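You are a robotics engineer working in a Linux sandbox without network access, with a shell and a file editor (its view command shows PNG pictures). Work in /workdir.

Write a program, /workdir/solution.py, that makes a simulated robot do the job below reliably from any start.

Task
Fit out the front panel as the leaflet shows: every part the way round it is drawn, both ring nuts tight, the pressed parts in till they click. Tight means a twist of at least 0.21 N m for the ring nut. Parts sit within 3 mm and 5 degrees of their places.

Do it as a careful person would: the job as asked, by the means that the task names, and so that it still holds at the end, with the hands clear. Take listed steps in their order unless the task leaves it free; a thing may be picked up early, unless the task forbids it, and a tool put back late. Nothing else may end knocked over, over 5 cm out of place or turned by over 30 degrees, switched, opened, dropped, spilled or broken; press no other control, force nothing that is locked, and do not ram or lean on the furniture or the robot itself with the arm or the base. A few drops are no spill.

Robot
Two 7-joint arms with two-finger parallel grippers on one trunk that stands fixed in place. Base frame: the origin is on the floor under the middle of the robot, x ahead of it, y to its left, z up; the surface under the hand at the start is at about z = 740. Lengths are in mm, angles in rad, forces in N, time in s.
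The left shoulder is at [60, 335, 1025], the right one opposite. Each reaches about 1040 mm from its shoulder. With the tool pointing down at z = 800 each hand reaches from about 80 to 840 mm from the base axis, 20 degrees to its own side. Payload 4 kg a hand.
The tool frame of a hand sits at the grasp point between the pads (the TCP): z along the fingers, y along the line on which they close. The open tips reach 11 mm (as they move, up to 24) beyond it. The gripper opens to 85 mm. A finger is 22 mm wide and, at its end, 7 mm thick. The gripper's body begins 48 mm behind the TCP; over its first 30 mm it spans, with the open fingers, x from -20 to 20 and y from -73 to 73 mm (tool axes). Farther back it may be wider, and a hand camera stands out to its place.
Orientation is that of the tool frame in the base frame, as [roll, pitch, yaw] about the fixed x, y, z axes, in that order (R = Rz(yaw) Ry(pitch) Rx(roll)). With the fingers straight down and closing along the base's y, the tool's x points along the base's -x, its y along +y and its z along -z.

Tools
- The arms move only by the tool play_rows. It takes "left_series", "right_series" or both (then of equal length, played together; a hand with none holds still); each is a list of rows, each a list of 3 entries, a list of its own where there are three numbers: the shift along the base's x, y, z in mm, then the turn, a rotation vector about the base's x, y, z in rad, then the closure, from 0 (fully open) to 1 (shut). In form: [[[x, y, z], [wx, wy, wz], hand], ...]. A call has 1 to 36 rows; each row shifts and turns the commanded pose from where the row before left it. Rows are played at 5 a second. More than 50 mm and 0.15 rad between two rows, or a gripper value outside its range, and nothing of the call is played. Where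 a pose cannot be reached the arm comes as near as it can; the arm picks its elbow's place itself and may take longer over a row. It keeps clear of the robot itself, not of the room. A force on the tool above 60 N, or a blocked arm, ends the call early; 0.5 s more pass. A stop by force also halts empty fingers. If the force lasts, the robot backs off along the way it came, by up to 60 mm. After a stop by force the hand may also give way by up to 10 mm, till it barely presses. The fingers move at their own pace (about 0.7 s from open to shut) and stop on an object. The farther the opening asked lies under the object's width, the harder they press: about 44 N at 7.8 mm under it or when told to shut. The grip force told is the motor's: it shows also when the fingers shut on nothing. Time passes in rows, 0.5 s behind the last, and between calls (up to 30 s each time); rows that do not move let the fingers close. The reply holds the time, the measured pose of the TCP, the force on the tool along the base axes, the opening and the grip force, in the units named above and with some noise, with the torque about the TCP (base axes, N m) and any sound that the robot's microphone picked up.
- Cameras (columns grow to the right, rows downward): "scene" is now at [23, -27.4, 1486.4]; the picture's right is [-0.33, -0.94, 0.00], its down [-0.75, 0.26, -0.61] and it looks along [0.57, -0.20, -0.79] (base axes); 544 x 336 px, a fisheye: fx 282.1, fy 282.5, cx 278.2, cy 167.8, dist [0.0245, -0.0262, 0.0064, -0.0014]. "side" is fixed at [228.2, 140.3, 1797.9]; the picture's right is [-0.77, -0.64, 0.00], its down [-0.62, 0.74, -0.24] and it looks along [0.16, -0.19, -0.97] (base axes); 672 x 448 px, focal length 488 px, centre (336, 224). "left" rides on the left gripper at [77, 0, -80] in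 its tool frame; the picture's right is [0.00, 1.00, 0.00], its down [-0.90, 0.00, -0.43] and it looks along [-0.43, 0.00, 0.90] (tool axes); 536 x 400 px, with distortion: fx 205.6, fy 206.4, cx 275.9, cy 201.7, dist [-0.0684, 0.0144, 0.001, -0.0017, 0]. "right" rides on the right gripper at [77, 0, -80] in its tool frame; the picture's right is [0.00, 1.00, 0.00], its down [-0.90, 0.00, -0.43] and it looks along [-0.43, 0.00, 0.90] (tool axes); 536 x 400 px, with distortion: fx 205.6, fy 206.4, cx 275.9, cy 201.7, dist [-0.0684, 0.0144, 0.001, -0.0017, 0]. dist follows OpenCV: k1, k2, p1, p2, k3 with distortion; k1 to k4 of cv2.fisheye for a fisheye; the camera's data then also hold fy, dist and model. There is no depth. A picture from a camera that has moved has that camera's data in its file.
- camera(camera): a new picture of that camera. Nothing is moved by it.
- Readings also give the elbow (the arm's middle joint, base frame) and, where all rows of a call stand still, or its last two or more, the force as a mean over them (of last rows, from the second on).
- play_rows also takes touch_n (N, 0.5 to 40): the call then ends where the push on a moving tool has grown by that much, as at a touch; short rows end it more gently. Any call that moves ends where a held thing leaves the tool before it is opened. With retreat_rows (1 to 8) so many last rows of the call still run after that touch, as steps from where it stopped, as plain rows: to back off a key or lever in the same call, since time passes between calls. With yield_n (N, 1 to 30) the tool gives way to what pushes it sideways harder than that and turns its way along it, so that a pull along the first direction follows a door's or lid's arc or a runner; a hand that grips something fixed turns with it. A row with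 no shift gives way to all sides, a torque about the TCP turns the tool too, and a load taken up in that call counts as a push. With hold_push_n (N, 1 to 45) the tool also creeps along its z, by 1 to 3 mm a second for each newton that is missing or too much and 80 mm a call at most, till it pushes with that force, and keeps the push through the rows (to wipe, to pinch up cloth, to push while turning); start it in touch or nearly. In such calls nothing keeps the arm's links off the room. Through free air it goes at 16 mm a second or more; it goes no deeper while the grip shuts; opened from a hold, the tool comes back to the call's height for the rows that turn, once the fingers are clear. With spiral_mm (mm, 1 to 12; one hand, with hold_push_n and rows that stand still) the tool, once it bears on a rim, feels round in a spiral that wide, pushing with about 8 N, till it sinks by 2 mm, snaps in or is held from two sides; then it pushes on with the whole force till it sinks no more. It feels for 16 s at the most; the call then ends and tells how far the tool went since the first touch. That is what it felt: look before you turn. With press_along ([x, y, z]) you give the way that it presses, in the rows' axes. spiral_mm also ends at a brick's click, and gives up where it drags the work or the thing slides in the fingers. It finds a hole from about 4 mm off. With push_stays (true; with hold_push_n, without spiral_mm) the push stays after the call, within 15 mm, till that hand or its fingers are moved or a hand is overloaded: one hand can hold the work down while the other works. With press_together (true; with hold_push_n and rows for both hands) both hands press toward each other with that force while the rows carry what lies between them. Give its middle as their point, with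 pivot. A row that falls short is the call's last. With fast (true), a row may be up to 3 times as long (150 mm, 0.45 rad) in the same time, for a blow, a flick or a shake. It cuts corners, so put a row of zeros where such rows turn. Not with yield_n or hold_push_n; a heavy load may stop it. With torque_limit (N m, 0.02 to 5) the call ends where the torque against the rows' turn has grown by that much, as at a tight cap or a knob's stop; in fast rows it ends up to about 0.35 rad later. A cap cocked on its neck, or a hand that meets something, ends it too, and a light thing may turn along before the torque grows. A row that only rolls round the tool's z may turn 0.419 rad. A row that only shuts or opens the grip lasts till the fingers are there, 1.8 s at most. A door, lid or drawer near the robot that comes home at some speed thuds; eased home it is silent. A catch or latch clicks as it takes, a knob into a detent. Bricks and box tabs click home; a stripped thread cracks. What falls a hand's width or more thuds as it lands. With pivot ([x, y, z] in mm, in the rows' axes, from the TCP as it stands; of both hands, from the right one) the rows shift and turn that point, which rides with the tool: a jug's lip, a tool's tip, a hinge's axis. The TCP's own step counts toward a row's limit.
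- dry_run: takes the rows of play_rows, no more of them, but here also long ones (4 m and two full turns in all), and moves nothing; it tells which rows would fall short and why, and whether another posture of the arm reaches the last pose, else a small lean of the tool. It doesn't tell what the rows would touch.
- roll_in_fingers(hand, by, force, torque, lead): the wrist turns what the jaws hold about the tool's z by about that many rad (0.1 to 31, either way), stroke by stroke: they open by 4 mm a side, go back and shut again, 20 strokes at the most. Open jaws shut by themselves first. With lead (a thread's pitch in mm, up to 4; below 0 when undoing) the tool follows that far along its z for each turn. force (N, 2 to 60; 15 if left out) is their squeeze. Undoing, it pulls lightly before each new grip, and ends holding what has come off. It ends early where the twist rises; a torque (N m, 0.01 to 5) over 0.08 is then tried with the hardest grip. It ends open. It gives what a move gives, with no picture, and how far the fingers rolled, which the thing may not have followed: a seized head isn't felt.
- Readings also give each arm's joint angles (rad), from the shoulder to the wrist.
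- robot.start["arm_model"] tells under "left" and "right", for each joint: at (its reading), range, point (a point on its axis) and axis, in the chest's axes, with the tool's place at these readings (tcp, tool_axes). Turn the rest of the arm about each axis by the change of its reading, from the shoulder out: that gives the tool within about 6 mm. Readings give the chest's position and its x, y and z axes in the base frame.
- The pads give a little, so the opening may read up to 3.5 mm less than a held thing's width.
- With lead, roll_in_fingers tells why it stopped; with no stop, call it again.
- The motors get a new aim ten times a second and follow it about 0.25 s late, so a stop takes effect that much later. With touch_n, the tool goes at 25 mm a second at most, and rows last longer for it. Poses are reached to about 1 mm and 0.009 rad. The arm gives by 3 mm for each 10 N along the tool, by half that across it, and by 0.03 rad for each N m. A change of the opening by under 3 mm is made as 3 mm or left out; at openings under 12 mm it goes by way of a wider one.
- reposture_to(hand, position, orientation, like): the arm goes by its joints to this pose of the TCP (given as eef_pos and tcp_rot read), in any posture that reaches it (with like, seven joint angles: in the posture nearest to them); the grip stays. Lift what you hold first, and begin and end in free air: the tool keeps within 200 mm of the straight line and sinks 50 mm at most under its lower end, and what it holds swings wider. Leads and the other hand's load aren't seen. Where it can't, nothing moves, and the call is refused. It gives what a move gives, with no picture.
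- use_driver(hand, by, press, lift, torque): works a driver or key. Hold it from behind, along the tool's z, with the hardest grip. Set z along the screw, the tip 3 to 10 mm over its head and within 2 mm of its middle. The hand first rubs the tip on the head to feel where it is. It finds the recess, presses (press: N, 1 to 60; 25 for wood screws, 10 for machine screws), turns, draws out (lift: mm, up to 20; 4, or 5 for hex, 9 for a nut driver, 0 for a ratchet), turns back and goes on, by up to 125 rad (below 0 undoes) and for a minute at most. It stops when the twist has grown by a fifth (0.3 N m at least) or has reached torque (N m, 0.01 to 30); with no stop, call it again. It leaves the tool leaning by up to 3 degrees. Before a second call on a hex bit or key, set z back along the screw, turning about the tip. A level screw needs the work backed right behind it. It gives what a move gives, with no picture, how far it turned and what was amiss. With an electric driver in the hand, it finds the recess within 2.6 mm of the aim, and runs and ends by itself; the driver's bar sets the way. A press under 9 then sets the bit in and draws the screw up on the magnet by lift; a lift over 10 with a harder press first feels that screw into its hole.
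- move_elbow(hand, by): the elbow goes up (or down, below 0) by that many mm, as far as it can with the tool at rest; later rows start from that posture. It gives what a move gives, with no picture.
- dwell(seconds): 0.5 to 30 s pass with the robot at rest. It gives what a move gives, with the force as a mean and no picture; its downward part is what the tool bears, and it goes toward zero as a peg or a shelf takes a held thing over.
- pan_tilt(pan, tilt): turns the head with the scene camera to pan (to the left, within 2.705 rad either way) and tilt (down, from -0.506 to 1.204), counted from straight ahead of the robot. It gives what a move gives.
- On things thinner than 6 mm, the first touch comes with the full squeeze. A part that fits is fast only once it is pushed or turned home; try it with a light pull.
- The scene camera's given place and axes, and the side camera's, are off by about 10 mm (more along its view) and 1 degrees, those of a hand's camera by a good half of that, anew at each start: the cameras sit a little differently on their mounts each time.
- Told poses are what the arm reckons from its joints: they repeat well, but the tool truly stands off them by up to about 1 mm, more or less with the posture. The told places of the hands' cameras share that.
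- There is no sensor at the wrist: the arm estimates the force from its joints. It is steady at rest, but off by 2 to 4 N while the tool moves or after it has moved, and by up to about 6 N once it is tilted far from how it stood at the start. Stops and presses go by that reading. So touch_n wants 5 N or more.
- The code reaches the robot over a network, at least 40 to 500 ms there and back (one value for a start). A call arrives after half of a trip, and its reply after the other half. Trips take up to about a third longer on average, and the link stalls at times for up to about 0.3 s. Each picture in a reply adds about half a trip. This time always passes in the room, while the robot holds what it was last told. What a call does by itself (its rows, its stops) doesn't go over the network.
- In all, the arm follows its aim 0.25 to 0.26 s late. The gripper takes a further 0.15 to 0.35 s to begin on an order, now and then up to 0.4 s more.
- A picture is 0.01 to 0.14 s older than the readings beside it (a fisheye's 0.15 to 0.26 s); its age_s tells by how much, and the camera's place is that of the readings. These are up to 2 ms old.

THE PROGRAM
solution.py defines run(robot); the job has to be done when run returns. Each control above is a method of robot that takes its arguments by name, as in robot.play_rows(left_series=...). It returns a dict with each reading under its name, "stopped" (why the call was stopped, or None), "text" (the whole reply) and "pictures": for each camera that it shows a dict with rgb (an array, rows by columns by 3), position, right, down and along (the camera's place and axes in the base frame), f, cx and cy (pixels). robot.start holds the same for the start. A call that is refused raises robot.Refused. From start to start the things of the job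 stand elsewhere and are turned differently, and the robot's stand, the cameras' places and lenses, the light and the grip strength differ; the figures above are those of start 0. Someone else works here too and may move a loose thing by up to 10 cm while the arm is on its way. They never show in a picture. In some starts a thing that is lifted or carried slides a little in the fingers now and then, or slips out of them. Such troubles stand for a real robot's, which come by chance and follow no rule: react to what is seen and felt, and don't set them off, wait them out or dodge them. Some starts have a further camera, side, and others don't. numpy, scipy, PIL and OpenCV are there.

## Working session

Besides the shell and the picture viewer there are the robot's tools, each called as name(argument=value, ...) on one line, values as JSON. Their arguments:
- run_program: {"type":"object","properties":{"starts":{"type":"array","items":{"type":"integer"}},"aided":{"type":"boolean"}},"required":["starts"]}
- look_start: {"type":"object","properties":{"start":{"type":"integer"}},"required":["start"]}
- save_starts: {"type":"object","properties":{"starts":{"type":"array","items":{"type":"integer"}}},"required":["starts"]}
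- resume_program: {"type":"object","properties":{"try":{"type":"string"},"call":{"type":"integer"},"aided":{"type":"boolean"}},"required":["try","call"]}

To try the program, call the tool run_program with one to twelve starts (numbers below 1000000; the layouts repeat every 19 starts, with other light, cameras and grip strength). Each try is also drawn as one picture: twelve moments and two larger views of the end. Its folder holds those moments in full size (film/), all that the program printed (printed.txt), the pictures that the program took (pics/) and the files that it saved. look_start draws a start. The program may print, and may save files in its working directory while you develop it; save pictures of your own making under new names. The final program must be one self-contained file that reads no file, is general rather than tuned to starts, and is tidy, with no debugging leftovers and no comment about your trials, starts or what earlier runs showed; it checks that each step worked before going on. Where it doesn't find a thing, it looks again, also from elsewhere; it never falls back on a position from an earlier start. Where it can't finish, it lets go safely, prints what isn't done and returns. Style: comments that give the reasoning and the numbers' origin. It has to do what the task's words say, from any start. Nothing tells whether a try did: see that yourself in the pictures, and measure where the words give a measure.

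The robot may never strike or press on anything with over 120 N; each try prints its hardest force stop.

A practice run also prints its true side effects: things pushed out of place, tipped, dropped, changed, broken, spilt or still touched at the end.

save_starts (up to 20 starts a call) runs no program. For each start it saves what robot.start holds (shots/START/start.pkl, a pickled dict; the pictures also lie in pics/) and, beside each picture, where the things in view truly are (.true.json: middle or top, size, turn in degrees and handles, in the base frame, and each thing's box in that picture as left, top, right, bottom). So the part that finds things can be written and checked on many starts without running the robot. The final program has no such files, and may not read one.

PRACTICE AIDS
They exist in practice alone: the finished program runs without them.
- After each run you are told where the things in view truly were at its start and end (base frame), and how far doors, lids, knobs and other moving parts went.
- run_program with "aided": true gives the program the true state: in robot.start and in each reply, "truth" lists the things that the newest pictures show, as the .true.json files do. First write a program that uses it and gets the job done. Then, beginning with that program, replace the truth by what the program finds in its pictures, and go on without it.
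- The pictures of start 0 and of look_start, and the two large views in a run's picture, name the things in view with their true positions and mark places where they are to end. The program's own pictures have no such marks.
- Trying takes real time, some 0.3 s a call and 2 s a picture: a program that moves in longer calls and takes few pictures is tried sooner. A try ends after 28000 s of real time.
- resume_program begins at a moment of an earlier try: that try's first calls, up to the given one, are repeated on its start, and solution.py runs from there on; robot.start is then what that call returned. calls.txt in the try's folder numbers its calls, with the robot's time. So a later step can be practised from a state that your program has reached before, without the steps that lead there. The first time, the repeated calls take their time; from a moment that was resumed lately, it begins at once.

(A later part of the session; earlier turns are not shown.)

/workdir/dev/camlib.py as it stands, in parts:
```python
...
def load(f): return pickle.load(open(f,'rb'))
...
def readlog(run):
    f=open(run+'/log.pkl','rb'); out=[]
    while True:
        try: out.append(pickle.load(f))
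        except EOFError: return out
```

```bash
cd /workdir; cat dev/xarm.py; cat dev/x4.py; cat mkx.sh; cat dev/t6.py; cat dev/ba.py; cat dev/dims.py
```

```text
np.set_printoptions(suppress=True,precision=2,linewidth=170)
DOWN=np.diag([-1.,1,-1])
def tip(w): return -30.6+np.sqrt(55**2-((w-13)/2)**2)
def down(yaw): return turn(Z*yaw*DEG)@DOWN
class XA:
    def __init__(s,robot,side,P):
        s.r=robot; s.h=side; s.B=pose(P); s.read(robot.start); s.aim=s.T.copy(); s.g=float(np.clip(1-s.w/85,0,1)) if robot.start[side+'_grasp_force']<5 else 1.; s.n=0
    def read(s,rep):
        h=s.h; s.rep=rep
        s.T=inverse(s.B)@pose(rep[h+'_eef_pos'],Rotation.from_euler('xyz',rep[h+'_tcp_rot']).as_matrix()); s.w=rep[h+'_grip_width']; s.F=np.array(rep[h+'_ft_force']); s.q=np.array(rep[h+'_joint angles'])
        return rep
    def say(s,tag,full=False):
        r=s.rep; print(tag,'t',r['t'],'p',s.T[:3,3],'lag',s.T[:3,3]-s.aim[:3,3],turn_of(s.T@inverse(s.aim))/DEG,'w',s.w,'gf',r[s.h+'_grasp_force'],'F',s.F,'M',np.array(r[s.h+'_wrist_torque']),'q',s.q,'stopped',r['stopped'])
        for l in r['text'].split('\n'):
            if full or not (l.startswith(('left_','right_','t:','chest','head')) or not l.strip() or 'joints allow' in l): print('      |',l[:600])
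    def go(s,*Ts,step=35,rot=.14,still=0,tag=None,**k):
        rows=[]
        for T in Ts:
            d=T[:3,3]-s.aim[:3,3]; w=turn_of(T@inverse(s.aim)); n=int(max(1,np.ceil(length(d)/step),np.ceil(length(w)/rot)))
            rows+=[[(d/n).tolist(),(w/n).tolist(),s.g]]*n; s.aim=T.copy()
        rows+=[[[0,0,0],[0,0,0],s.g]]*still
        while rows:
            rep=s.read(s.r.play_rows(**{s.h+'_series':rows[:36]},**k)); rows=rows[36:]
            if rep['stopped']: break
        if tag or rep['stopped']: s.say(tag or 'STOP')
        if rep['stopped'] or k or length(s.T[:3,3]-s.aim[:3,3])>2: s.aim=s.T.copy()
        return rep
    def exact(s,T,tag=None):
        s.go(T,still=1)
        for i in range(4):
            e=T[:3,3]-s.T[:3,3]; w=turn_of(T@inverse(s.T))
            if length(e)<.3 and length(w)<.006: break
            s.go(pose(s.aim[:3,3]+e,turn(w)@s.aim[:3,:3]),still=1)
        if tag: print('exact',i,T[:3,3]-s.T[:3,3],turn_of(T@inverse(s.T))/DEG); s.say(tag)
    def by(s,d,**k): return s.go(pose(d)@s.aim,**k)
    def grip(s,w,tag=None):
        s.g=float(np.clip(1-w/85,0,1)); s.go(still=1,tag=tag)
    def call(s,name,**k):
        s.read(getattr(s.r,name)(hand=s.h,**k)); s.say(name+str(k)); s.aim=s.T.copy()
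    def snap(s,name=None,cam=None):
        cam=cam or s.h; rep={**s.rep,**s.r.camera(camera=cam)}
        if name:
            d={k:v for k,v in rep.items() if k!='pictures'}; d['pic']=rep['pictures'][cam]; d['hand']=cam
            _pk.dump(d,open(name+'.pkl','wb')); cv2.imwrite(name+'.png',d['pic']['rgb'][:,:,::-1])
        return rep
    def truth(s,*names,name=None):
        rep=s.snap(name); out=[]
        for t in rep['truth']:
            if any(n in t['name'] for n in names):
                c=np.array(t['centre'])-s.B[:3,3]; print('   TRUTH',t['name'],c,'yaw',t['yaw'],'tilt',t['tilt'],np.array(t['foot_top_z'])-755); out.append((c,t['yaw'],t['tilt']))
        return out
def at(x,y,z,yaw=180): return pose((x,y,z),down(yaw))

def slant(a,u,beta,w,reach,floor):
    """tool pose relative to part origin (world axes); a axis, u up; camera on the +u side"""
    b=beta*DEG; z=-(a*np.cos(b)+u*np.sin(b)); x=u*np.cos(b)-a*np.sin(b); y=np.cross(z,x)
    c=a*(reach+11*np.sin(b))+u*(floor+11*np.cos(b))
    return pose(c-z*tip(w),np.c_[x,y,z])
def run(robot):
    robot=Logged(robot); P=(498,-60,755); L=XA(robot,'left',P); R=XA(robot,'right',P)
    def press(A,name,hole,top,gap,yaw):
        A.go(at(hole[0],hole[1],top+60,yaw)); A.grip(gap)
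        A.exact(at(hole[0],hole[1],top+tip(gap)+10,yaw)); A.by(-Z*15,step=1.5,touch_n=6,tag='touch top-> %.1f'%(top+tip(gap)))
        for f in (10,15,20,25,30,35,45):
            r=A.go(still=5,hold_push_n=f); print('   press',f,A.T[:3,3],'snap' in r['text'])
            if 'snap' in r['text']: break
        A.by(Z*60); A.truth(name,name=name[-4:]+'_done')
    def move(A,name,near,w,low,hole,dyaw,depth,lead,fix=None):
        A.go(at(near[0],near[1],170,0)); c,yaw,_=min(A.truth(name),key=lambda t:length(t[0][:2]-near))
        if fix: c[:2]=fix
        a=yaw+90+dyaw; b=dyaw
        if abs(wrapped(a*DEG))>100*DEG: a+=180; b+=180
        A.grip(w+12); z=low+tip(w); f=round(near[2]) if len(near)>2 else 0
        A.go(at(c[0],c[1],z+60,a)); A.exact(at(c[0],c[1],z,a)); A.grip(0,'shut'); A.by(Z*15,step=8); A.by(Z*60); A.truth(name,name=name[-4:]+'_held')
        mid=a+wrapped((b-a)*DEG)/DEG/2 if abs(b)<100 else (a+np.sign(a)*0)
        A.go(at(hole[0],hole[1],z+75,mid)); A.go(at(hole[0],hole[1],z+75,b)); A.exact(at(hole[0],hole[1],z+hole[2]+lead+2,b),'over')
        r=A.by(-Z*(lead+2+depth),step=1.5,touch_n=6,tag='down-> %.1f'%(z+hole[2]-depth)); A.truth(name)
        if A.T[2,3]>z+hole[2]+lead-2.5: A.go(still=3,hold_push_n=8,spiral_mm=3,tag='spiral')
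        A.grip(w+8); A.by(Z*60); A.truth(name,name=name[-4:]+'_left')
    L.go(at(76,159,170,0))
    move(L,'louvre',(76,159),56,9.5,(-10,0,28),90,8,0); press(L,'louvre',(-10,0),40,42,90)
    L.go(at(-60,250,200,0))
    a=unit(np.array([.67,.74,.07])); u=unit(Z-a*a[2]); o=np.array([16.47,274.94,7.11])-a*13.5
    T=pose(o)@slant(a,u,35,21,7,1.2-7.2); L.grip(33); L.go(raised(T,110)); L.go(raised(T,15)); L.exact(T); L.grip(0,'shut'); L.by(Z*10,step=5); L.by(Z*90); L.truth('switch',name='sw_slant')
    T2=pose((50,200,0))@slant(Z,-unit(a*[1,1,0]),35,21,7,1.2-7.2); L.go(raised(T2,60)); L.exact(raised(T2,3)); L.by(-Z*5,step=1,touch_n=6,tag='stand %.1f'%T2[2,3]); L.grip(31); L.by(Z*60); L.truth('switch',name='sw_stood')
    move(L,'switch',(50,200),21,16.2,(40,0,28),90,15,0); press(L,'switch',(40,0),36,11,0)
    L.go(at(-100,200,200,0))
    move(L,'meter',(-153,205),29,20.2,(80,22,28),90,19,0); press(L,'meter',(80,22),36,0,0)
    L.go(at(-50,330,280,0)); R.go(at(-60,-200,200,0))
    move(R,'white',(85,-145),32,1.2,(40,42,28),0,0,20); press(R,'white',(40,42),36,16,90)
    move(R,'knob',(-41,107),20,4,(40,42,36),0,0,12); press(R,'knob',(40,42),53,0,0)
    R.go(at(-60,-200,200,0))
cat src/a_geometry.py dev/log.py dev/xarm.py dev/$1.py > solution.py; python -m py_compile solution.py && echo built
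import sys,time; sys.path.insert(0,'dev')
exec(''.join(open(f'src/{n}.py').read() for n in('a_geometry','b_shapes','c_models')))
from camlib import Cam,load,save
corr=np.array([-6.0,7.35,0.72,-0.0118,-0.0051,0.0139]); P=np.array([498,-60,755.])
F=fixed_things(); rows=[]
for f in sys.argv[1:]:
    d=load(f); c=Cam(d['pic'],corr); c.t=c.t-P
    g=np.mgrid[:800,:1072][::-1].reshape(2,-1).T/2-.25
    rays=unit(c.ray(g)).reshape(800,1072,3); t=time.time()
    told=pose(c.t0-P,c.R0); mount=pose((77,0,-80),np.array([[0,1,0],[-.9,0,-.43],[-.43,0,.9]]).T)
    tool=pose(np.array(d['left_eef_pos'])-P,Rotation.from_euler('xyz',d['left_tcp_rot']).as_matrix())
    D=Drawing(c.t,rays,F+[(Shape(*gripper_shape(d['left_grip_width']).solids[:9]),tool)]); print(time.time()-t)
    im=D.colours(); e=cv2.Canny(im.astype('u1'),25,50)>0
    s=(255*(cv2.resize(c.rgb,None,fx=2,fy=2,interpolation=cv2.INTER_CUBIC)/255)**.7).astype('u1'); s[e]=(255,0,0); rows.append(s)
save('v/a.png',np.vstack([np.hstack(rows[:2]),np.hstack(rows[2:4])]))
import sys; sys.path.insert(0,'dev')
from camlib import *
from scipy.optimize import least_squares
from scipy.ndimage import map_coordinates, gaussian_filter1d
fs=sorted(glob.glob('runs/004_start0/cal_*.pkl'))[:18]
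D=[load(f) for f in fs]; C=[Cam(d['pic']) for d in D]
P=np.array([498,-60,783.])
# geometry: rects (cx,cy,hx,hy), circles
G0=np.array([0,0,110,70, -10,0,22,52, 80,21,13,22.5, 42,0,9.5,6.5, 80,-25,4, 80,-50,4.])
def edges(G):
    X=[];N=[];I=[]
    for k in range(4):
        cx,cy,hx,hy=G[4*k:4*k+4]; h0=G0[4*k+2:4*k+4]; s=1 if k==0 else -1
        for sg in(1,-1):
            for a in np.linspace(-1,1,int(h0[1]/1.5))*(1-2.5/h0[1]):
                if k==0 and (abs(a*70)<16 or abs(a*70)>48): continue
                X.append([cx+sg*hx,cy+a*hy,0]);N.append([sg*s,0,0]);I.append(k)
            for a in np.linspace(-1,1,int(h0[0]/1.5))*(1-2.5/h0[0]):
                if k==0 and (abs(a*110)<9 or abs(a*110)>88): continue
                X.append([cx+a*hx,cy+sg*hy,0]);N.append([0,sg*s,0]);I.append(k)
    for k in range(2):
        cx,cy,r=G[16+3*k:19+3*k]
        for a in np.arange(12)*np.pi/6:
            X.append([cx+r*np.cos(a),cy+r*np.sin(a),0]);N.append([-np.cos(a),-np.sin(a),0]);I.append(4+k)
    return np.array(X)+P,np.array(N,float),np.array(I)
def measure(c,X,N,rng):
    uv=c.proj(X); T=np.cross(N,[0,0,1]); t=c.proj(X+T*.5)-uv; n=np.c_[-t[:,1],t[:,0]]; n/=np.linalg.norm(n,axis=1)[:,None]
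    n*=np.sign(np.sum(n*(c.proj(X+N*.5)-uv),1))[:,None]
    s=np.arange(-rng-2,rng+2.01,.25)
    im=c.rgb.astype(float)[...,2]
    pr=0
    for o in(-1,0,1):
        q=uv[:,None]+n[:,None]*s[None,:,None]+o*np.c_[-n[:,1],n[:,0]][:,None]
        pr=pr+map_coordinates(im,[q[...,1],q[...,0]],order=1,cval=np.nan)/3
    g=-gaussian_filter1d(pr,2.5,axis=1,order=1)*4
    ok=np.isfinite(g).all(1); g=np.nan_to_num(g)
    i=np.argmax(g[:,8:-8],1)+8; k=np.arange(len(i)); a,b,cc=g[k,i-1],g[k,i],g[k,i+1]
    off=s[i]+.25*.5*(a-cc)/(a-2*b+cc-1e-9)
    ok&=(b>6)&(pr[k,np.maximum(i-8,0)]>95)&(abs(off)<rng)
    return uv+n*off[:,None],n,ok
G=G0.copy()
he=np.zeros(6)
# per-picture poses first
corr=[np.zeros(6) for _ in C]
for rng in(12,8,5,3,2):
    X,N,I=edges(G); M=[]
    for c in C: c.set(he); M.append(measure(c,X,N,rng))
    def f(p):
        r=[]
        for c,(q,n,ok) in zip(C,M):
            c.set(p); r.append(np.sum((c.proj(X)-q)*n,1)[ok])
        return np.concatenate(r)
    r=least_squares(f,he,loss='cauchy',f_scale=rng/3,x_scale=[1,1,1,.005,.005,.005]); he=r.x; print(np.round(he,4),np.median(abs(r.fun)))
corr=np.tile(he,(len(C),1))
for it in range(4):
    X,N,I=edges(G); M=[]
    for c,k in zip(C,corr): c.set(k); M.append(measure(c,X,N,2.5))
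    def f(p):
        GG=np.r_[G0[:4],p[:18]]; X,_,_=edges(GG); r=[]
        for c,(q,n,ok),k in zip(C,M,p[19:].reshape(-1,6)):
            c.set(k); r.append((np.sum((c.proj(X)-q)*n,1)+p[18])[ok])
        return np.concatenate(r)
    r=least_squares(f,np.r_[G[4:],0,corr.ravel()],loss='cauchy',f_scale=.3,x_scale=np.r_[np.ones(19),np.tile([1,1,1,.005,.005,.005],len(C))],max_nfev=12)
    G[4:]=r.x[:18]; corr=r.x[19:].reshape(-1,6); print(np.round(G,2),r.x[18],np.median(abs(r.fun)))
np.set_printoptions(suppress=True,precision=2,linewidth=150)
out=[]
for d,c,k in zip(D,C,corr):
    c.set(k); R=Rot.from_euler('xyz',d['left_tcp_rot']).as_matrix()
    t=R.T@(c.t-d['left_eef_pos']); out.append((c.t,c.R))
    print(k[:3],k[3:]*1000,'| in tool',t,Rot.from_matrix(R.T@c.R).as_euler('zxy')*1000,'told',R.T@(c.t0-d['left_eef_pos']))
pickle.dump(out,open('dev/ba0.pkl','wb'))
import sys,time; sys.path.insert(0,'dev')
exec(open('src/a_geometry.py').read()+open('src/b_shapes.py').read()+open('dev/models0.py').read())
from camlib import Cam,load,save,glob
np.set_printoptions(suppress=True,precision=2,linewidth=170)
corr={'left':np.array([-6.0,7.35,0.72,-0.0118,-0.0051,0.0139]),'right':np.array([-.03,.66,1.94,-.0108,-.0013,-.0004])}
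P=np.array([498,-60,755.])
bench=[(Shape(Block('table',(-198,-620,-50),(500,700,-15)),Block('board',(-190,-320,-15),(370,320,0)),box('plate',110,70,25,28),*walls('jig',9.9,6.8,5,0,14)[:0]),pose()),(Shape(*walls('jig',9.9,6.8,5,0,14)),pose((-10,250,0)))]
class Pt:
    def __init__(s,f,c,half):
        d=load(f); cam=Cam(d['pic'],corr[d['hand']]); cam.t=cam.t-P
        z=c-cam.t; dist=length(z); z/=dist; x=unit(np.cross(z,[.01,0,1.])); y=np.cross(z,x)
        s.ppm=3*206/dist/max(.6,z@cam.R[:,2]); n=int(2*half*s.ppm); g=(np.arange(n)-(n-1)/2)/s.ppm
        Xs=c+g[None,:,None]*x+g[:,None,None]*y; s.x,s.y=x,y
        uv=cam.proj(Xs).astype('f4'); s.raw=cv2.remap(cam.rgb.astype('f4'),uv[...,0],uv[...,1],cv2.INTER_CUBIC); s.seen=blurred(s.raw,1.2)
        s.eye=cam.t; s.rays=unit(Xs-cam.t); s.n=n
    def model(s,shape,T,off):
        D=Drawing(s.eye+s.x*off[0]+s.y*off[1],s.rays,bench); d0=D.depth.copy(); D.add(shape,T)
        B=[];pr=[];s.names=[]
        for p in np.unique(D.paint):
            m=(D.paint==p)
            for w,k in((D.up,1),(1-D.up,.55)):
                B.append(blurred((m*w).astype('f4').reshape(s.n,s.n),2.0).ravel()); pr.append(PALETTE[p]*k); s.names.append(list(COLOURS)[p])
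        B=np.array(B).T; pr=np.array(pr)
        if not hasattr(s,'w'): s.w=np.minimum(1,blurred((D.depth<d0).astype('f4').reshape(s.n,s.n),s.ppm*1.5)*8).ravel()
        A=B*s.w[:,None]; c=pr+np.linalg.solve(A.T@B+3*np.eye(len(pr)),A.T@(s.seen.reshape(-1,3)-B@pr)); s.c=c
        s.img=(B@c).reshape(s.n,s.n,3).astype('f4')
        r=s.seen-s.img; r=r-blurred(r,s.ppm*1.5)
        return (r.reshape(-1,3)*s.w[:,None])[::2].ravel()
def rest(kind,c,yaw,tilt,h):
    return pose(np.array(c)-P)@spun(Z*yaw*DEG)@spun(X*tilt*DEG)@pose((0,0,-h/2))
r='runs/005_start0/'
J=dict(cap=('cap',(351,38,763),None,90,21,17),glamp=('glamp',(435,311,746.5),None,90,28,20),switch=('switch',(514,215,762),None,85,27,24),
 meter=('meter',(345,145,768.5),194,0,27,36),louvre=('louvre',(574,99,765),17,0,20,70),knob=('knob',(457,47,763.5),29,0,17,19),dknob=('knob',(553,-411,748.5),None,180,17,19),
 white=('white',(583,-205,759),0,0,8,22),blue=('blue',(568,-294,759),239,0,8,22),nut=('nut',(503,-345,760),0,0,10,21),black=('black',(420,-222,759.5),0,0,9,21),
 socket=('socket',(428,-18,793),0,0,20,18),socket2=('socket',(428,-102,793),0,0,20,18),pot=('pot',(539,-18,793),0,0,20,14),pot2=('pot',(539,-102,793),0,0,20,14))
rows=[]
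for name in sys.argv[1:]:
    kind,c,yaw,tilt,h,half=J[name]; fs=sorted(glob.glob(r+name+'_?.pkl'))
    if not fs:
        fs=[]
        for f in sorted(glob.glob('runs/004_start0/cal_*.pkl')):
            d=load(f); cam=Cam(d['pic'],corr['left']); uv=cam.proj(np.array(c,float)); 
            if 40<uv[0]<500 and 30<uv[1]<(300 if 215<uv[0]<350 else 195): fs.append((length(cam.t-c),f))
        fs=[f for _,f in sorted(fs)[:6]]
    Ps=[Pt(f,np.array(c)-P,half) for f in fs]; mk,g0=M[kind]; g0=np.array(g0,float); sh=mk(*g0); o=np.zeros(2)
    if yaw is None:
        best=[]
        for y in range(0,360,10):
          for tl in ([tilt,-tilt] if kind=='switch' else [tilt]):
            T=rest(kind,c,y,tl,h); best.append((sum(np.minimum(abs(p.seen-Drawing(p.eye,p.rays,bench+[(sh,T)]).colours()),80).mean() for p in Ps),y,tl))
        _,yaw,tilt=min(best)
    T0=rest(kind,c,yaw,tilt,h); mid=np.array(c)-P; nv=len(Ps); fixed=name[:3] in('soc','pot')
    def build(v): return mk(*v[6+2*nv:]),nudged(T0,v[:6]*[1,1,1,.1,.1,.1],mid)
    def f(v):
        sh,T=build(v); rr=np.concatenate([p.model(sh,T,v[6+2*i:8+2*i]) for i,p in enumerate(Ps)])
        rr=rr/np.sqrt(1+abs(rr)/15)
        return np.r_[rr,v[6:6+2*nv]*150,(v[6+2*nv:]-g0)*15,v[:6]*([5,5,3000,3000,3000,3000] if fixed else [5,5,5,20,20,20] if kind=='switch' else [5,5,1000,1000,1000,20] if tilt%180==0 else 20)]
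    v=np.r_[np.zeros(6+2*nv),g0]; t=time.time()
    for it in range(9):
        r0=f(v); idx=range(len(v)) if it>2 else range(6); Jm=[]
        for i in idx:
            e=np.zeros(len(v)); e[i]=.15; Jm.append((f(v+e)-f(v-e))/.3)
        Jm=np.array(Jm).T; v[:len(idx)]-=np.linalg.solve(Jm.T@Jm+100*np.eye(len(idx)),Jm.T@r0)*(1.5 if it<3 else 1)
    rr=f(v); sh,T=build(v)
    print(name,'yaw',yaw,'tilt',tilt,'rms',rr.std().round(2),'mid',apply(T,[0,0,h/2]),'axis',T[:3,2],'x',T[:3,0],'off',v[6:6+2*nv],'%.0fs'%(time.time()-t))
    print('   ',dict(zip(mk.__code__.co_varnames,v[6+2*nv:].round(2).tolist())))
    for p in Ps[:3]: print('    ',[(n,c.round().astype(int).tolist(),round(float(c2.sum()/c.sum()),2)) for n,c,c2 in zip(p.names[::2],p.c[::2],p.c[1::2])])
    row=[cv2.resize(im,(200,200),interpolation=cv2.INTER_AREA) for p in Ps[:4] for im in(p.seen,p.img)]; row+=[row[0]*0]*(8-len(row)); rows.append(np.hstack(row))
save('v/dims_%s.png'%sys.argv[1],np.clip(255*(np.clip(np.vstack(rows),0,255)/255)**.7,0,255).astype('u1'))
```

View /workdir/start0/pics/000_scene.png

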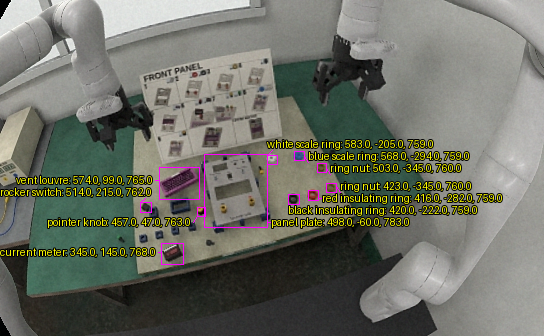

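View /workdir/start0/pics/000_left.png

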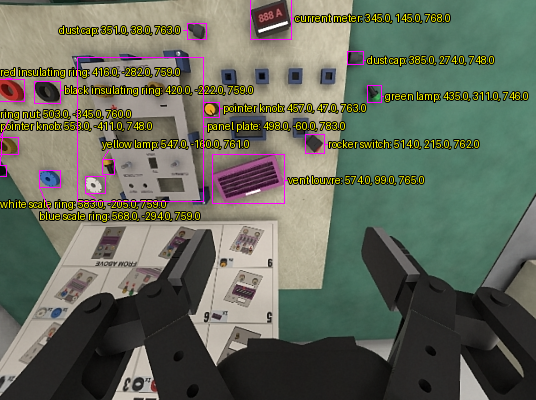

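```bash
cd /workdir; ls shots/1 shots/1/pics; python - <<'E'
import json,glob,pickle,numpy as np
t=json.load(open(glob.glob('shots/1/pics/*scene.true.json')[0])); print(str(t)[:900])
for s in range(19):
    th={}
    for f in glob.glob(f'shots/{s}/pics/*.true.json'):
        d=json.load(open(f)); d=d if isinstance(d,list) else d.get('things',d)
        for t in d: th[(t['name'],tuple(np.round(t['centre'])))]=t
    P=[np.array(t['centre']) for t in th.values() if t['name']=='panel plate']
    P=P[0] if P else np.zeros(3)
    print(s,'P',P[:2].round(), ' | '.join('%s %d,%d,%d t%d'%(t['name'].replace('insulating ','').replace('scale ring','sc').replace('dust ','').replace('pointer ','').replace('current ','').replace('rocker ','').replace('vent ','').replace('ring nut','nut').replace(' ring',''),t['centre'][0]-P[0],t['centre'][1]-P[1],t['centre'][2]-755,t['tilt']) for k,t in sorted(th.items()) if t['name']!='panel plate'))
E
```

```text
shots/1:
pics
start.pkl

shots/1/pics:
000_left.json
000_left.png
000_left.true.json
000_right.json
000_right.png
000_right.true.json
000_scene.json
000_scene.png
000_scene.true.json
000_side.json
000_side.png
000_side.true.json
{'time_s': 0.0, 'things': [{'name': 'black insulating ring', 'centre': [423.0, -105.0, 759.0], 'size': [30.0, 30.0, 9.0], 'yaw': -90.0, 'tilt': 0, 'foot_top_z': [755.0, 764.0], 'box': [362, 259, 373, 270]}, {'name': 'red insulating ring', 'centre': [423.0, -175.0, 759.0], 'size': [30.0, 30.0, 9.0], 'yaw': -90.0, 'tilt': 0, 'foot_top_z': [755.0, 764.0], 'box': [385, 264, 395, 276]}, {'name': 'vent louvre', 'centre': [574.0, 262.0, 765.0], 'size': [116.0, 56.0, 20.0], 'yaw': 88.0, 'tilt': 0, 'foot_top_z': [755.0, 775.0], 'box': [250, 182, 289, 206]}, {'name': 'current meter', 'centre': [511.0, 393.0, 754.0], 'size': [48.0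, 29.0, 27.0], 'yaw': -179.0, 'tilt': 84, 'foot_top_z': [738.0, 770.0], 'box': [221, 191, 234, 207]}, {'name': 'rocker switch', 'centre': [455.0, 229.0, 762.0], 'size': [15.0, 21.0, 27.0], 'yaw': 155.0, 'tilt': 85, 'foot_top_z': [754.0, 771.0], 'box': [260, 220, 271, 230]}
0 P [498. -60.] black -78,-162,4 t0 | blue sc 70,-234,4 t0 | meter -153,205,13 t0 | cap -147,98,8 t90 | cap -113,334,-7 t90 | green lamp -63,371,-9 t90 | knob -41,107,8 t0 | knob 55,-351,-7 t180 | red -82,-222,4 t0 | nut -75,-285,5 t0 | nut 5,-285,5 t0 | switch 16,275,7 t85 | louvre 76,159,10 t0 | white sc 85,-145,4 t0 | yellow lamp 49,-100,6 t90
1 P [498.  40.] black -75,-145,4 t0 | blue sc 73,-228,4 t0 | meter 13,353,-1 t84 | cap -171,6,8 t90 | cap -112,345,-7 t90 | green lamp -128,338,-9 t90 | knob -112,-151,8 t0 | knob -87,-98,8 t0 | red -75,-215,4 t0 | nut -75,-285,5 t0 | nut 5,-285,5 t0 | switch -43,189,7 t85 | louvre 76,222,10 t0 | white sc 69,-155,4 t0 | yellow lamp -35,-125,6 t90
2 P [398.  90.] black -75,-145,4 t0 | blue sc 102,-200,4 t0 | meter 6,341,6 t25 | cap -153,258,8 t90 | cap 10,98,8 t90 | green lamp -91,263,6 t90 | knob -162,-37,8 t0 | knob 47,-271,8 t0 | red -75,-215,4 t0 | nut -75,-285,5 t0 | nut 5,-285,5 t0 | switch 18,220,7 t85 | louvre 101,228,10 t0 | white sc 85,-145,4 t0 | yellow lamp -147,48,6 t90
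3 P [448.  90.] black -75,-145,4 t0 | blue sc 78,-199,4 t0 | meter -10,165,15 t0 | cap -78,343,-7 t90 | cap 30,95,8 t90 | green lamp -32,318,6 t90 | knob -122,-179,8 t0 | knob -119,-370,-7 t0 | red -75,-215,4 t0 | nut -75,-285,5 t0 | nut 5,-285,5 t0 | switch 36,130,7 t85 | louvre 61,265,10 t0 | white sc 85,-145,4 t0 | yellow lamp -153,306,6 t90
4 P [548.  40.] black -75,-145,4 t0 | blue sc 85,-215,4 t0 | meter 40,134,13 t0 | cap -165,134,8 t90 | cap 34,200,8 t90 | green lamp -13,115,6 t90 | knob -148,-182,8 t0 | knob -32,-380,-7 t0 | red -75,-215,4 t0 | nut -75,-285,5 t0 | nut 5,-285,5 t0 | switch -44,236,7 t85 | louvre 80,298,10 t0 | white sc 85,-145,4 t0 | yellow lamp -148,305,6 t90
5 P [448.  90.] black -60,-163,4 t0 | blue sc 85,-215,4 t0 | meter -37,110,13 t0 | cap -168,335,-7 t90 | cap 24,256,8 t90 | green lamp -22,292,6 t90 | knob -160,-256,8 t0 | knob 116,-290,8 t0 | red -75,-215,4 t0 | nut -58,-303,5 t0 | nut 5,-285,5 t0 | switch -162,159,7 t85 | louvre 77,190,10 t0 | white sc 85,-145,4 t0 | yellow lamp -68,334,-9 t90
6 P [ 448. -110.] black -83,-157,4 t0 | blue sc 68,-231,4 t0 | meter -41,355,-2 t0 | cap -139,-26,8 t90 | cap -104,108,8 t90 | green lamp 29,-113,6 t90 | knob -147,33,8 t0 | knob 25,-374,-7 t0 | red -75,-215,4 t0 | nut -75,-285,5 t0 | nut 5,-285,5 t0 | switch -154,355,-8 t85 | louvre 61,308,10 t0 | white sc 85,-145,4 t0 | yellow lamp -3,123,6 t90
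7 P [448. -60.] black -73,-162,4 t0 | blue sc 85,-215,4 t0 | meter -96,350,-1 t84 | cap -158,173,8 t90 | cap -113,139,8 t90 | green lamp -16,337,-9 t90 | knob -155,-71,8 t0 | knob -129,-169,8 t0 | red -75,-215,4 t0 | nut -75,-285,5 t0 | nut -10,-275,5 t0 | switch -3,223,7 t85 | louvre 102,166,10 t0 | white sc 72,-157,4 t0 | yellow lamp -137,55,6 t90
8 P [548. -10.] black -75,-145,4 t0 | blue sc 105,-222,4 t0 | meter -135,337,7 t24 | cap -161,77,8 t90 | cap 22,331,-4 t180 | green lamp -153,33,6 t90 | knob -149,-257,8 t0 | knob 36,-350,-7 t0 | red -75,-215,4 t0 | nut -75,-297,5 t0 | nut 19,-303,5 t0 | switch -32,339,-3 t170 | louvre 67,147,10 t0 | white sc 85,-145,4 t0 | yellow lamp -5,-110,6 t90
9 P [448.  40.] black -73,-159,4 t0 | blue sc 85,-215,4 t0 | meter -91,368,-2 t0 | cap -183,198,8 t90 | cap 34,175,8 t90 | green lamp -166,-172,6 t90 | knob -42,-357,-7 t0 | knob 43,125,8 t0 | red -75,-215,4 t0 | nut -81,-300,5 t0 | nut 5,-285,5 t0 | switch -129,282,7 t85 | louvre 67,317,10 t0 | white sc 85,-145,4 t0 | yellow lamp -157,348,-9 t90
10 P [448.  40.] black -75,-145,4 t0 | blue sc 87,-203,4 t0 | meter -137,257,13 t0 | cap -59,379,-7 t90 | cap -56,305,8 t90 | green lamp -31,-137,6 t90 | knob -165,-162,8 t0 | knob 153,-254,8 t0 | red -75,-215,4 t0 | nut -75,-285,5 t0 | nut 5,-285,5 t0 | switch 9,275,7 t85 | louvre 68,264,10 t0 | white sc 76,-149,4 t0 | yellow lamp -138,338,-9 t90
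11 P [498. -10.] black -63,-163,4 t0 | blue sc 85,-215,4 t0 | meter -127,365,-2 t0 | cap -31,352,-7 t90 | cap 11,234,8 t90 | green lamp -166,123,6 t90 | knob -167,-58,8 t0 | knob -150,-215,8 t0 | red -65,-226,4 t0 | nut -75,-285,5 t0 | nut 31,-282,5 t0 | switch -70,353,-8 t85 | louvre 79,260,10 t0 | white sc 85,-145,4 t0 | yellow lamp -29,102,6 t90
12 P [448.  90.] black -75,-145,4 t0 | blue sc 106,-228,4 t0 | meter -78,338,6 t26 | cap -132,334,-7 t90 | cap -115,167,8 t90 | green lamp -54,106,6 t90 | knob -115,-297,8 t0 | knob 120,-349,-7 t180 | red -75,-215,4 t0 | nut -75,-285,5 t0 | nut 5,-285,5 t0 | switch -168,39,7 t85 | louvre 113,187,10 t0 | white sc 88,-127,4 t0 | yellow lamp -141,85,6 t90
13 P [498. -10.] black -75,-145,4 t0 | blue sc 85,-215,4 t0 | meter -10,342,6 t22 | cap -157,271,8 t90 | cap -79,336,-7 t90 | green lamp -103,-99,6 t90 | knob -170,-113,8 t0 | knob -147,-52,8 t0 | red -75,-215,4 t0 | nut -75,-285,5 t0 | nut 5,-285,5 t0 | switch -156,62,7 t85 | louvre 111,183,10 t0 | white sc 67,-127,4 t0 | yellow lamp 39,278,6 t90
14 P [ 498. -110.] black -75,-145,4 t0 | blue sc 85,-215,4 t0 | meter -18,347,-2 t0 | cap -176,189,8 t90 | cap -163,338,-7 t90 | green lamp -74,260,6 t90 | knob -163,-84,8 t0 | knob -116,-124,8 t0 | red -75,-215,4 t0 | nut -88,-270,5 t0 | nut 5,-285,5 t0 | switch -124,253,7 t85 | louvre 109,283,10 t0 | white sc 67,-145,4 t0 | yellow lamp -141,-40,6 t90
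15 P [398.  90.] black -75,-145,4 t0 | blue sc 85,-215,4 t0 | meter -153,-76,13 t0 | cap -169,110,8 t90 | cap -137,185,8 t90 | green lamp -176,164,6 t90 | knob -135,-298,8 t0 | knob 72,-263,8 t0 | red -58,-228,4 t0 | nut -75,-285,5 t0 | nut 5,-285,5 t0 | switch -27,299,7 t85 | louvre 81,269,10 t0 | white sc 85,-145,4 t0 | yellow lamp -185,-6,6 t90
16 P [398.  90.] black -75,-145,4 t0 | blue sc 85,-215,4 t0 | meter 38,156,13 t0 | cap -137,15,8 t90 | cap -131,360,-7 t90 | green lamp -4,227,6 t90 | knob -132,-128,8 t0 | knob 121,-264,8 t0 | red -75,-215,4 t0 | nut -75,-285,5 t0 | nut 23,-271,5 t0 | switch -142,137,7 t85 | louvre 91,268,10 t0 | white sc 85,-145,4 t0 | yellow lamp -111,138,6 t90
17 P [548. -10.] black -73,-158,4 t0 | blue sc 85,-215,4 t0 | meter -144,314,13 t0 | cap 37,312,8 t90 | cap 41,139,8 t90 | green lamp -33,335,-9 t90 | knob -120,-112,8 t0 | knob 130,-247,8 t0 | red -75,-215,4 t0 | nut -84,-299,5 t0 | nut -3,-304,5 t0 | switch -73,374,-8 t85 | louvre 90,226,10 t0 | white sc 85,-145,4 t0 | yellow lamp -139,91,6 t90
18 P [0. 0.] black 323,-205,4 t0 | blue sc 483,-275,4 t0 | meter 380,277,7 t25 | cap 264,203,8 t90 | cap 389,149,8 t90 | green lamp 228,155,6 t90 | leaflet 664,-60,133 t0 | knob 279,59,8 t0 | knob 397,-414,-7 t0 | red 323,-275,4 t0 | nut 341,-344,5 t0 | nut 403,-345,5 t0 | switch 379,218,7 t85 | louvre 520,191,10 t0 | white sc 483,-205,4 t0 | yellow lamp 231,-141,6 t90
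```

```bash
cd /workdir; ls runs/005_start0 runs/009_start0 runs/010_start0 | tr '\n' ' '; python - <<'E'
import cv2,numpy as np,glob
fs=['runs/005_start0/cap_0.png','runs/005_start0/switch_1.png','runs/005_start0/louvre_0.png','runs/005_start0/nut_0.png','runs/005_start0/glamp_0.png','runs/005_start0/meter_0.png']
im=[cv2.imread(f) for f in fs]
cv2.imwrite('v/a.png',np.vstack([np.hstack(im[:3]),np.hstack(im[3:])]))
im=[cv2.imread(f'shots/{s}/pics/000_left.png') for s in (2,3,8,12,13,15)]
cv2.imwrite('v/b.png',np.vstack([np.hstack(im[:3]),np.hstack(im[3:])]))
E
```

```text
runs/005_start0: black_0.pkl black_0.png black_1.pkl black_1.png black_2.pkl black_2.png blue_0.pkl blue_0.png blue_1.pkl blue_1.png blue_2.pkl blue_2.png calls.txt cap_0.pkl cap_0.png cap_1.pkl cap_1.png cap_2.pkl cap_2.png cap_3.pkl cap_3.png dknob_0.pkl dknob_0.png dknob_1.pkl dknob_1.png dknob_2.pkl dknob_2.png film film.png glamp_0.pkl glamp_0.png glamp_1.pkl glamp_1.png glamp_2.pkl glamp_2.png glamp_3.pkl glamp_3.png hand_0.pkl hand_0.png hand_1.pkl hand_1.png hand_2.pkl hand_2.png knob_0.pkl knob_0.png knob_1.pkl knob_1.png knob_2.pkl knob_2.png knob_3.pkl knob_3.png log.pkl louvre_0.pkl louvre_0.png louvre_1.pkl louvre_1.png louvre_2.pkl louvre_2.png louvre_3.pkl louvre_3.png meter_0.pkl meter_0.png meter_1.pkl meter_1.png meter_2.pkl meter_2.png meter_3.pkl meter_3.png nut_0.pkl nut_0.png nut_1.pkl nut_1.png nut_2.pkl nut_2.png pics printed.txt rcal_00.pkl rcal_00.png rcal_01.pkl rcal_01.png rcal_02.pkl rcal_02.png rcal_03.pkl rcal_03.png rcal_04.pkl rcal_04.png rcal_05.pkl rcal_05.png scene_0.pkl scene_0.png scene_1.pkl scene_1.png scene_2.pkl scene_2.png solution.py switch_0.pkl switch_0.png switch_1.pkl switch_1.png switch_2.pkl switch_2.png switch_3.pkl switch_3.png white_0.pkl white_0.png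 white_1.pkl white_1.png white_2.pkl white_2.png ylamp_0.pkl ylamp_0.png ylamp_1.pkl ylamp_1.png ylamp_2.pkl ylamp_2.png  runs/009_start0: calls.txt dus_done.pkl dus_done.png dus_free.pkl dus_free.png dus_held.pkl dus_held.png dus_in.pkl dus_in.png dus_left.pkl dus_left.png dus_over.pkl dus_over.png dus_pre.pkl dus_pre.png film film.png gre_done.pkl gre_done.png gre_free.pkl gre_free.png gre_held.pkl gre_held.png gre_in.pkl gre_in.png gre_left.pkl gre_left.png gre_over.pkl gre_over.png gre_pre.pkl gre_pre.png log.pkl pics printed.txt solution.py  runs/010_start0: calls.txt eter_done.pkl eter_done.png eter_held.pkl eter_held.png eter_left.pkl eter_left.png film film.png hite_done.pkl hite_done.png hite_held.pkl hite_held.png hite_left.pkl hite_left.png itch_done.pkl itch_done.png itch_held.pkl itch_held.png itch_left.pkl itch_left.png knob_done.pkl knob_done.png knob_held.pkl knob_held.png knob_left.pkl knob_left.png log.pkl pics printed.txt solution.py sw_slant.pkl sw_slant.png sw_stood.pkl sw_stood.png uvre_done.pkl uvre_done.png uvre_held.pkl uvre_held.png uvre_left.pkl uvre_left.png 
```

View /workdir/v/a.png

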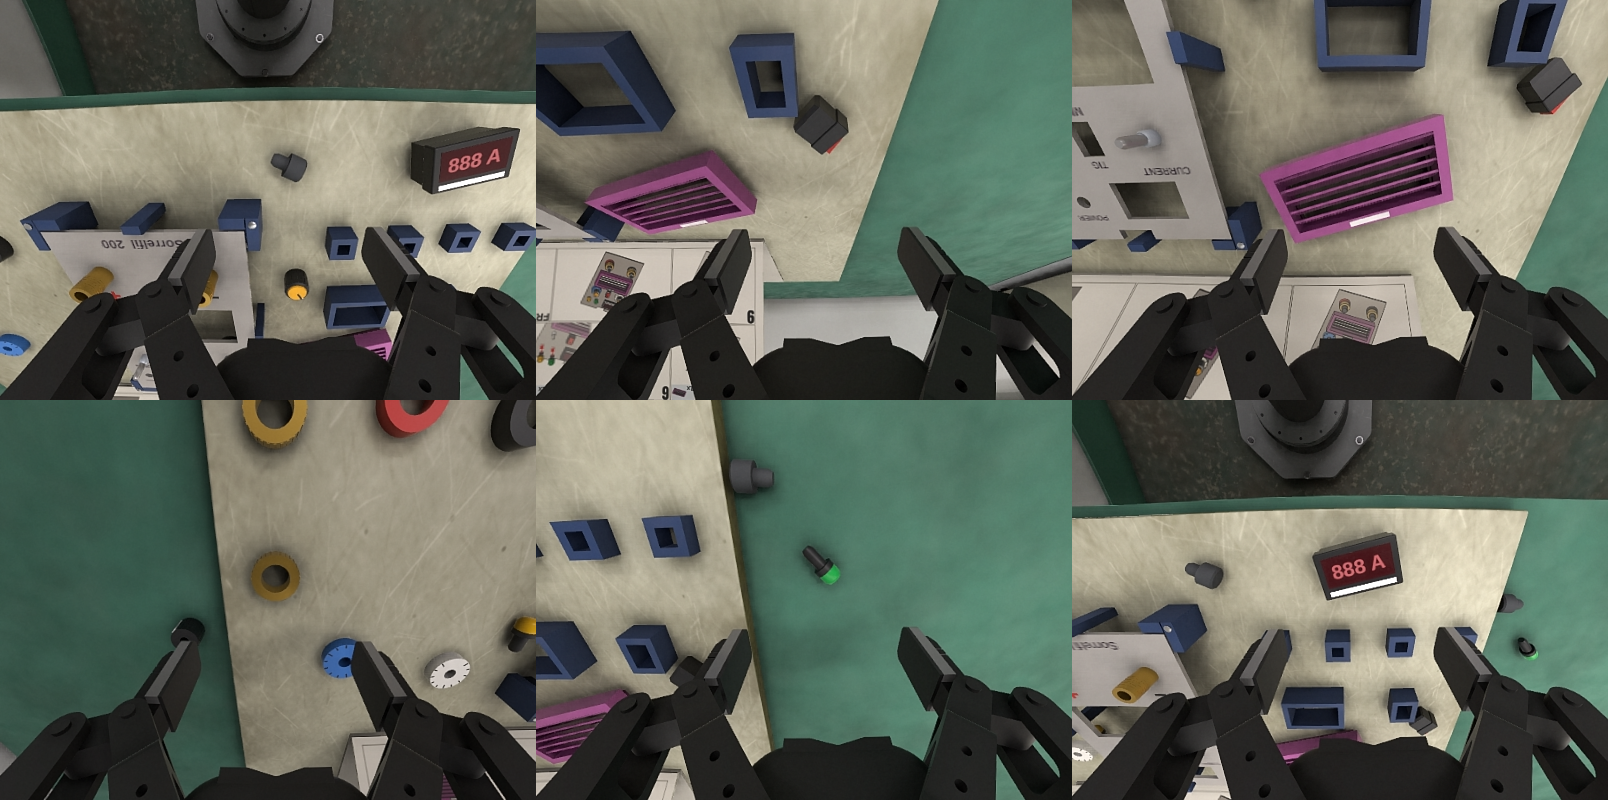

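View /workdir/v/b.png

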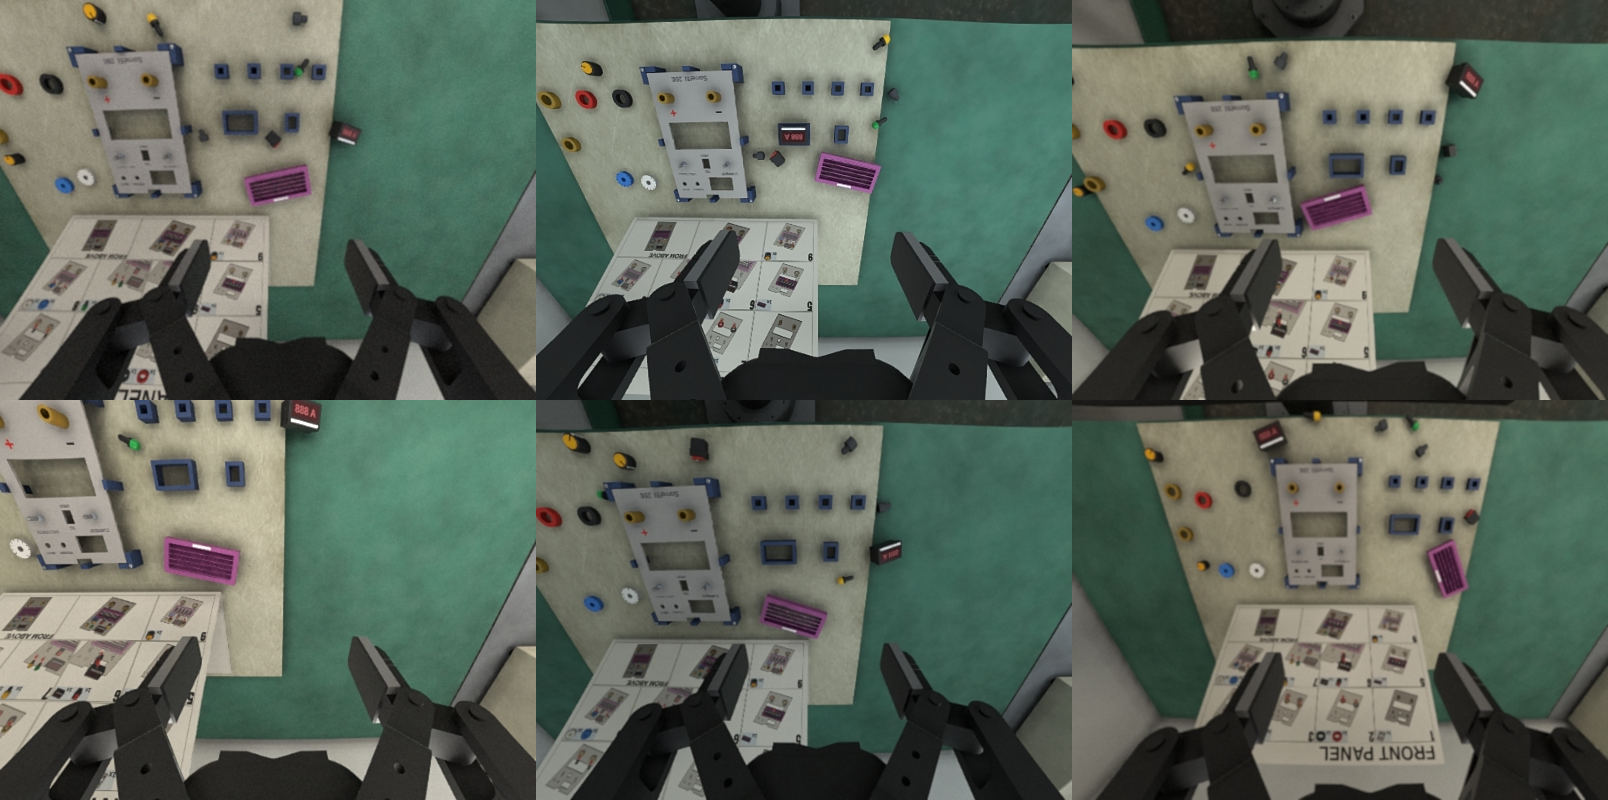

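```bash
cd /workdir; df -h . | tail -1; ls runs/010_start0/pics | head -8; du -sh runs/010_start0; head -30 runs/010_start0/calls.txt; python - <<'E'
import sys; sys.path.insert(0,'dev')
from camlib import *
L=readlog('runs/010_start0')
print({(n,tuple(r.get('pictures',{}))) for n,k,r in L})
print(L[1][2].keys()); print({k:v for k,v in L[0][2]['pictures']['left'].items() if k!='rgb'}); print({k:v for k,v in L[0][2]['pictures']['scene'].items() if k!='rgb'})
print({str(r.get('stopped')) for n,k,r in L},{str(r.get('heard')) for n,k,r in L})
for s in range(0,19,3):
    st=load(f'shots/{s}/start.pkl'); print(s,st['chest position'],st['chest axes'][0],st['head pan, tilt'],st['left_eef_pos'],st['right_eef_pos'],st['left_tcp_rot'])
import glob
for r in sorted(glob.glob('runs/*/log.pkl')):
    for n,k,rep in readlog(r[:-8]):
        if n in('reposture_to','roll_in_fingers','pan_tilt'): print(r,n,{a:b for a,b in k.items() if a not in('position','orientation','like')},rep['stopped'],[l for l in rep['text'].split('\n') if not l.startswith(('left_','right_','chest','head'))])
E
grep -n "touch top" -A3 runs/010_start0/printed.txt | cut -c1-220 | head -40
```

```text
/dev/vda        252G  1.8G   80G   3% /
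229_left.json
229_left.png
240_left.json
240_left.png
249_left.json
249_left.png
254_left.json
254_left.png
45M	runs/010_start0
1 1.5 s play_rows
2 3.8 s play_rows
3 4.1 s camera
4 5.8 s play_rows
5 7.3 s play_rows
6 8.6 s play_rows
7 9.8 s play_rows
8 10.9 s play_rows
9 12.1 s play_rows
10 13.2 s play_rows
11 15.2 s play_rows
12 16.3 s play_rows
13 17.6 s play_rows
14 19.6 s play_rows
15 20.7 s play_rows
16 21.9 s play_rows
17 23.0 s play_rows
18 24.1 s play_rows
19 25.3 s play_rows
20 43.8 s play_rows
21 45.6 s play_rows
22 46.8 s play_rows
23 47.0 s camera
24 49.7 s play_rows
25 49.9 s camera
26 51.0 s play_rows
27 52.5 s play_rows
28 53.7 s play_rows
29 54.8 s play_rows
30 55.9 s play_rows
{('play_rows', ()), ('start', ()), ('camera', ('left',)), ('camera', ('right',))}
dict_keys(['stopped', 'text', 't', 'left_eef_pos', 'left_tcp_rot', 'left_ft_force', 'left_wrist_torque', 'left_grip_width', 'left_grasp_force', 'left_joint angles', 'left_elbow', 'right_eef_pos', 'right_tcp_rot', 'right_ft_force', 'right_wrist_torque', 'right_grip_width', 'right_grasp_force', 'right_joint angles', 'right_elbow', "left joints allow a turn about the tool's z of", 'chest position', 'chest axes', 'head pan, tilt', 'truth', 'pictures'])
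12:touch top-> 62.5 t 626.6 p [-9.7 -0.9 57.1] lag [ 0.   -1.2   0.83] [-0.06 -0.22  0.34] w 42.2 gf 0.0 F [ 0.7  1.  -0.8] M [-0.06  0.02  0.19] q [ 0.22  1.38 -1.53  1.28  1.38  1.59  0.07] stopped None
13-   press 10 [-10.4  -0.8  50. ] False
14-   press 15 [-10.3  -0.8  49.9] False
15-   press 20 [-8.9 -1.8 49.3] False
--
43:touch top-> 60.4 t 717.9 p [40.  -0.4 62.5] lag [-1.   -0.1   8.35] [0.16 0.12 0.1 ] w 11.2 gf 0.1 F [0.7 2.  0.4] M [-0.24  0.07  0.15] q [ 0.24  1.31 -1.37  1.09  1.25  1.51  1.85] stopped stopped in row 9 (left han
44-      | stops so far: 1, the hardest at 65 N
45-      | stopped in row 9 (left hand): the force on the tool changed by as much as was asked; the commanded pose now lies on the row's line, as far along as the tool got
46-   press 10 [40.7 -0.4 62.1] False
--
62:touch top-> 60.0 t 774.9 p [80.  21.7 63.1] lag [-0.9  -0.5   7.93] [-0.18 -0.06 -0.01] w 0.0 gf 35.2 F [1.1 0.7 1.3] M [0.04 0.11 0.09] q [ 0.21  1.35 -1.41  0.99  1.29  1.56  1.97] stopped stopped in row 8 (left han
63-      | stops so far: 1, the hardest at 65 N
64-      | stopped in row 8 (left hand): the force on the tool changed by as much as was asked; the commanded pose now lies on the row's line, as far along as the tool got
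65-   press 10 [80.1 21.4 62.9] False
--
81:touch top-> 60.4 t 832.0 p [39.8 41.4 84.8] lag [ 0.3 -0.4  1.2] [0. 0. 0.] w 15.6 gf 0.1 F [-0.5  1.   0. ] M [-0.16 -0.05  0.  ] q [ 0.06  1.47 -1.77  1.3   1.52  1.79  3.06] stopped None
82-      | stops so far: 1, the hardest at 65 N
83-   press 10 [39.3 41.7 63.5] False
84-   press 15 [39.9 42.2 60.5] False
--
100:touch top-> 77.0 t 884.6 p [40.7 42.1 77.6] lag [-0.1   0.1   5.77] [0.46 0.12 0.53] w 0.0 gf 33.7 F [0.  0.5 0.2] M [-0.14  0.05 -0.11] q [ 0.04  1.37 -1.58  1.29  1.38  1.64  1.8 ] stopped stopped in row 10 (right 
101-      | stops so far: 1, the hardest at 65 N
102-      | stopped in row 10 (right hand): the force on the tool changed by as much as was asked; the commanded pose now lies on the row's line, as far along as the tool got
103-   press 10 [40.6 42.2 77.3] FalseTraceback (most recent call last):
  File "<stdin>", line 5, in <module>
KeyError: 'left'
```

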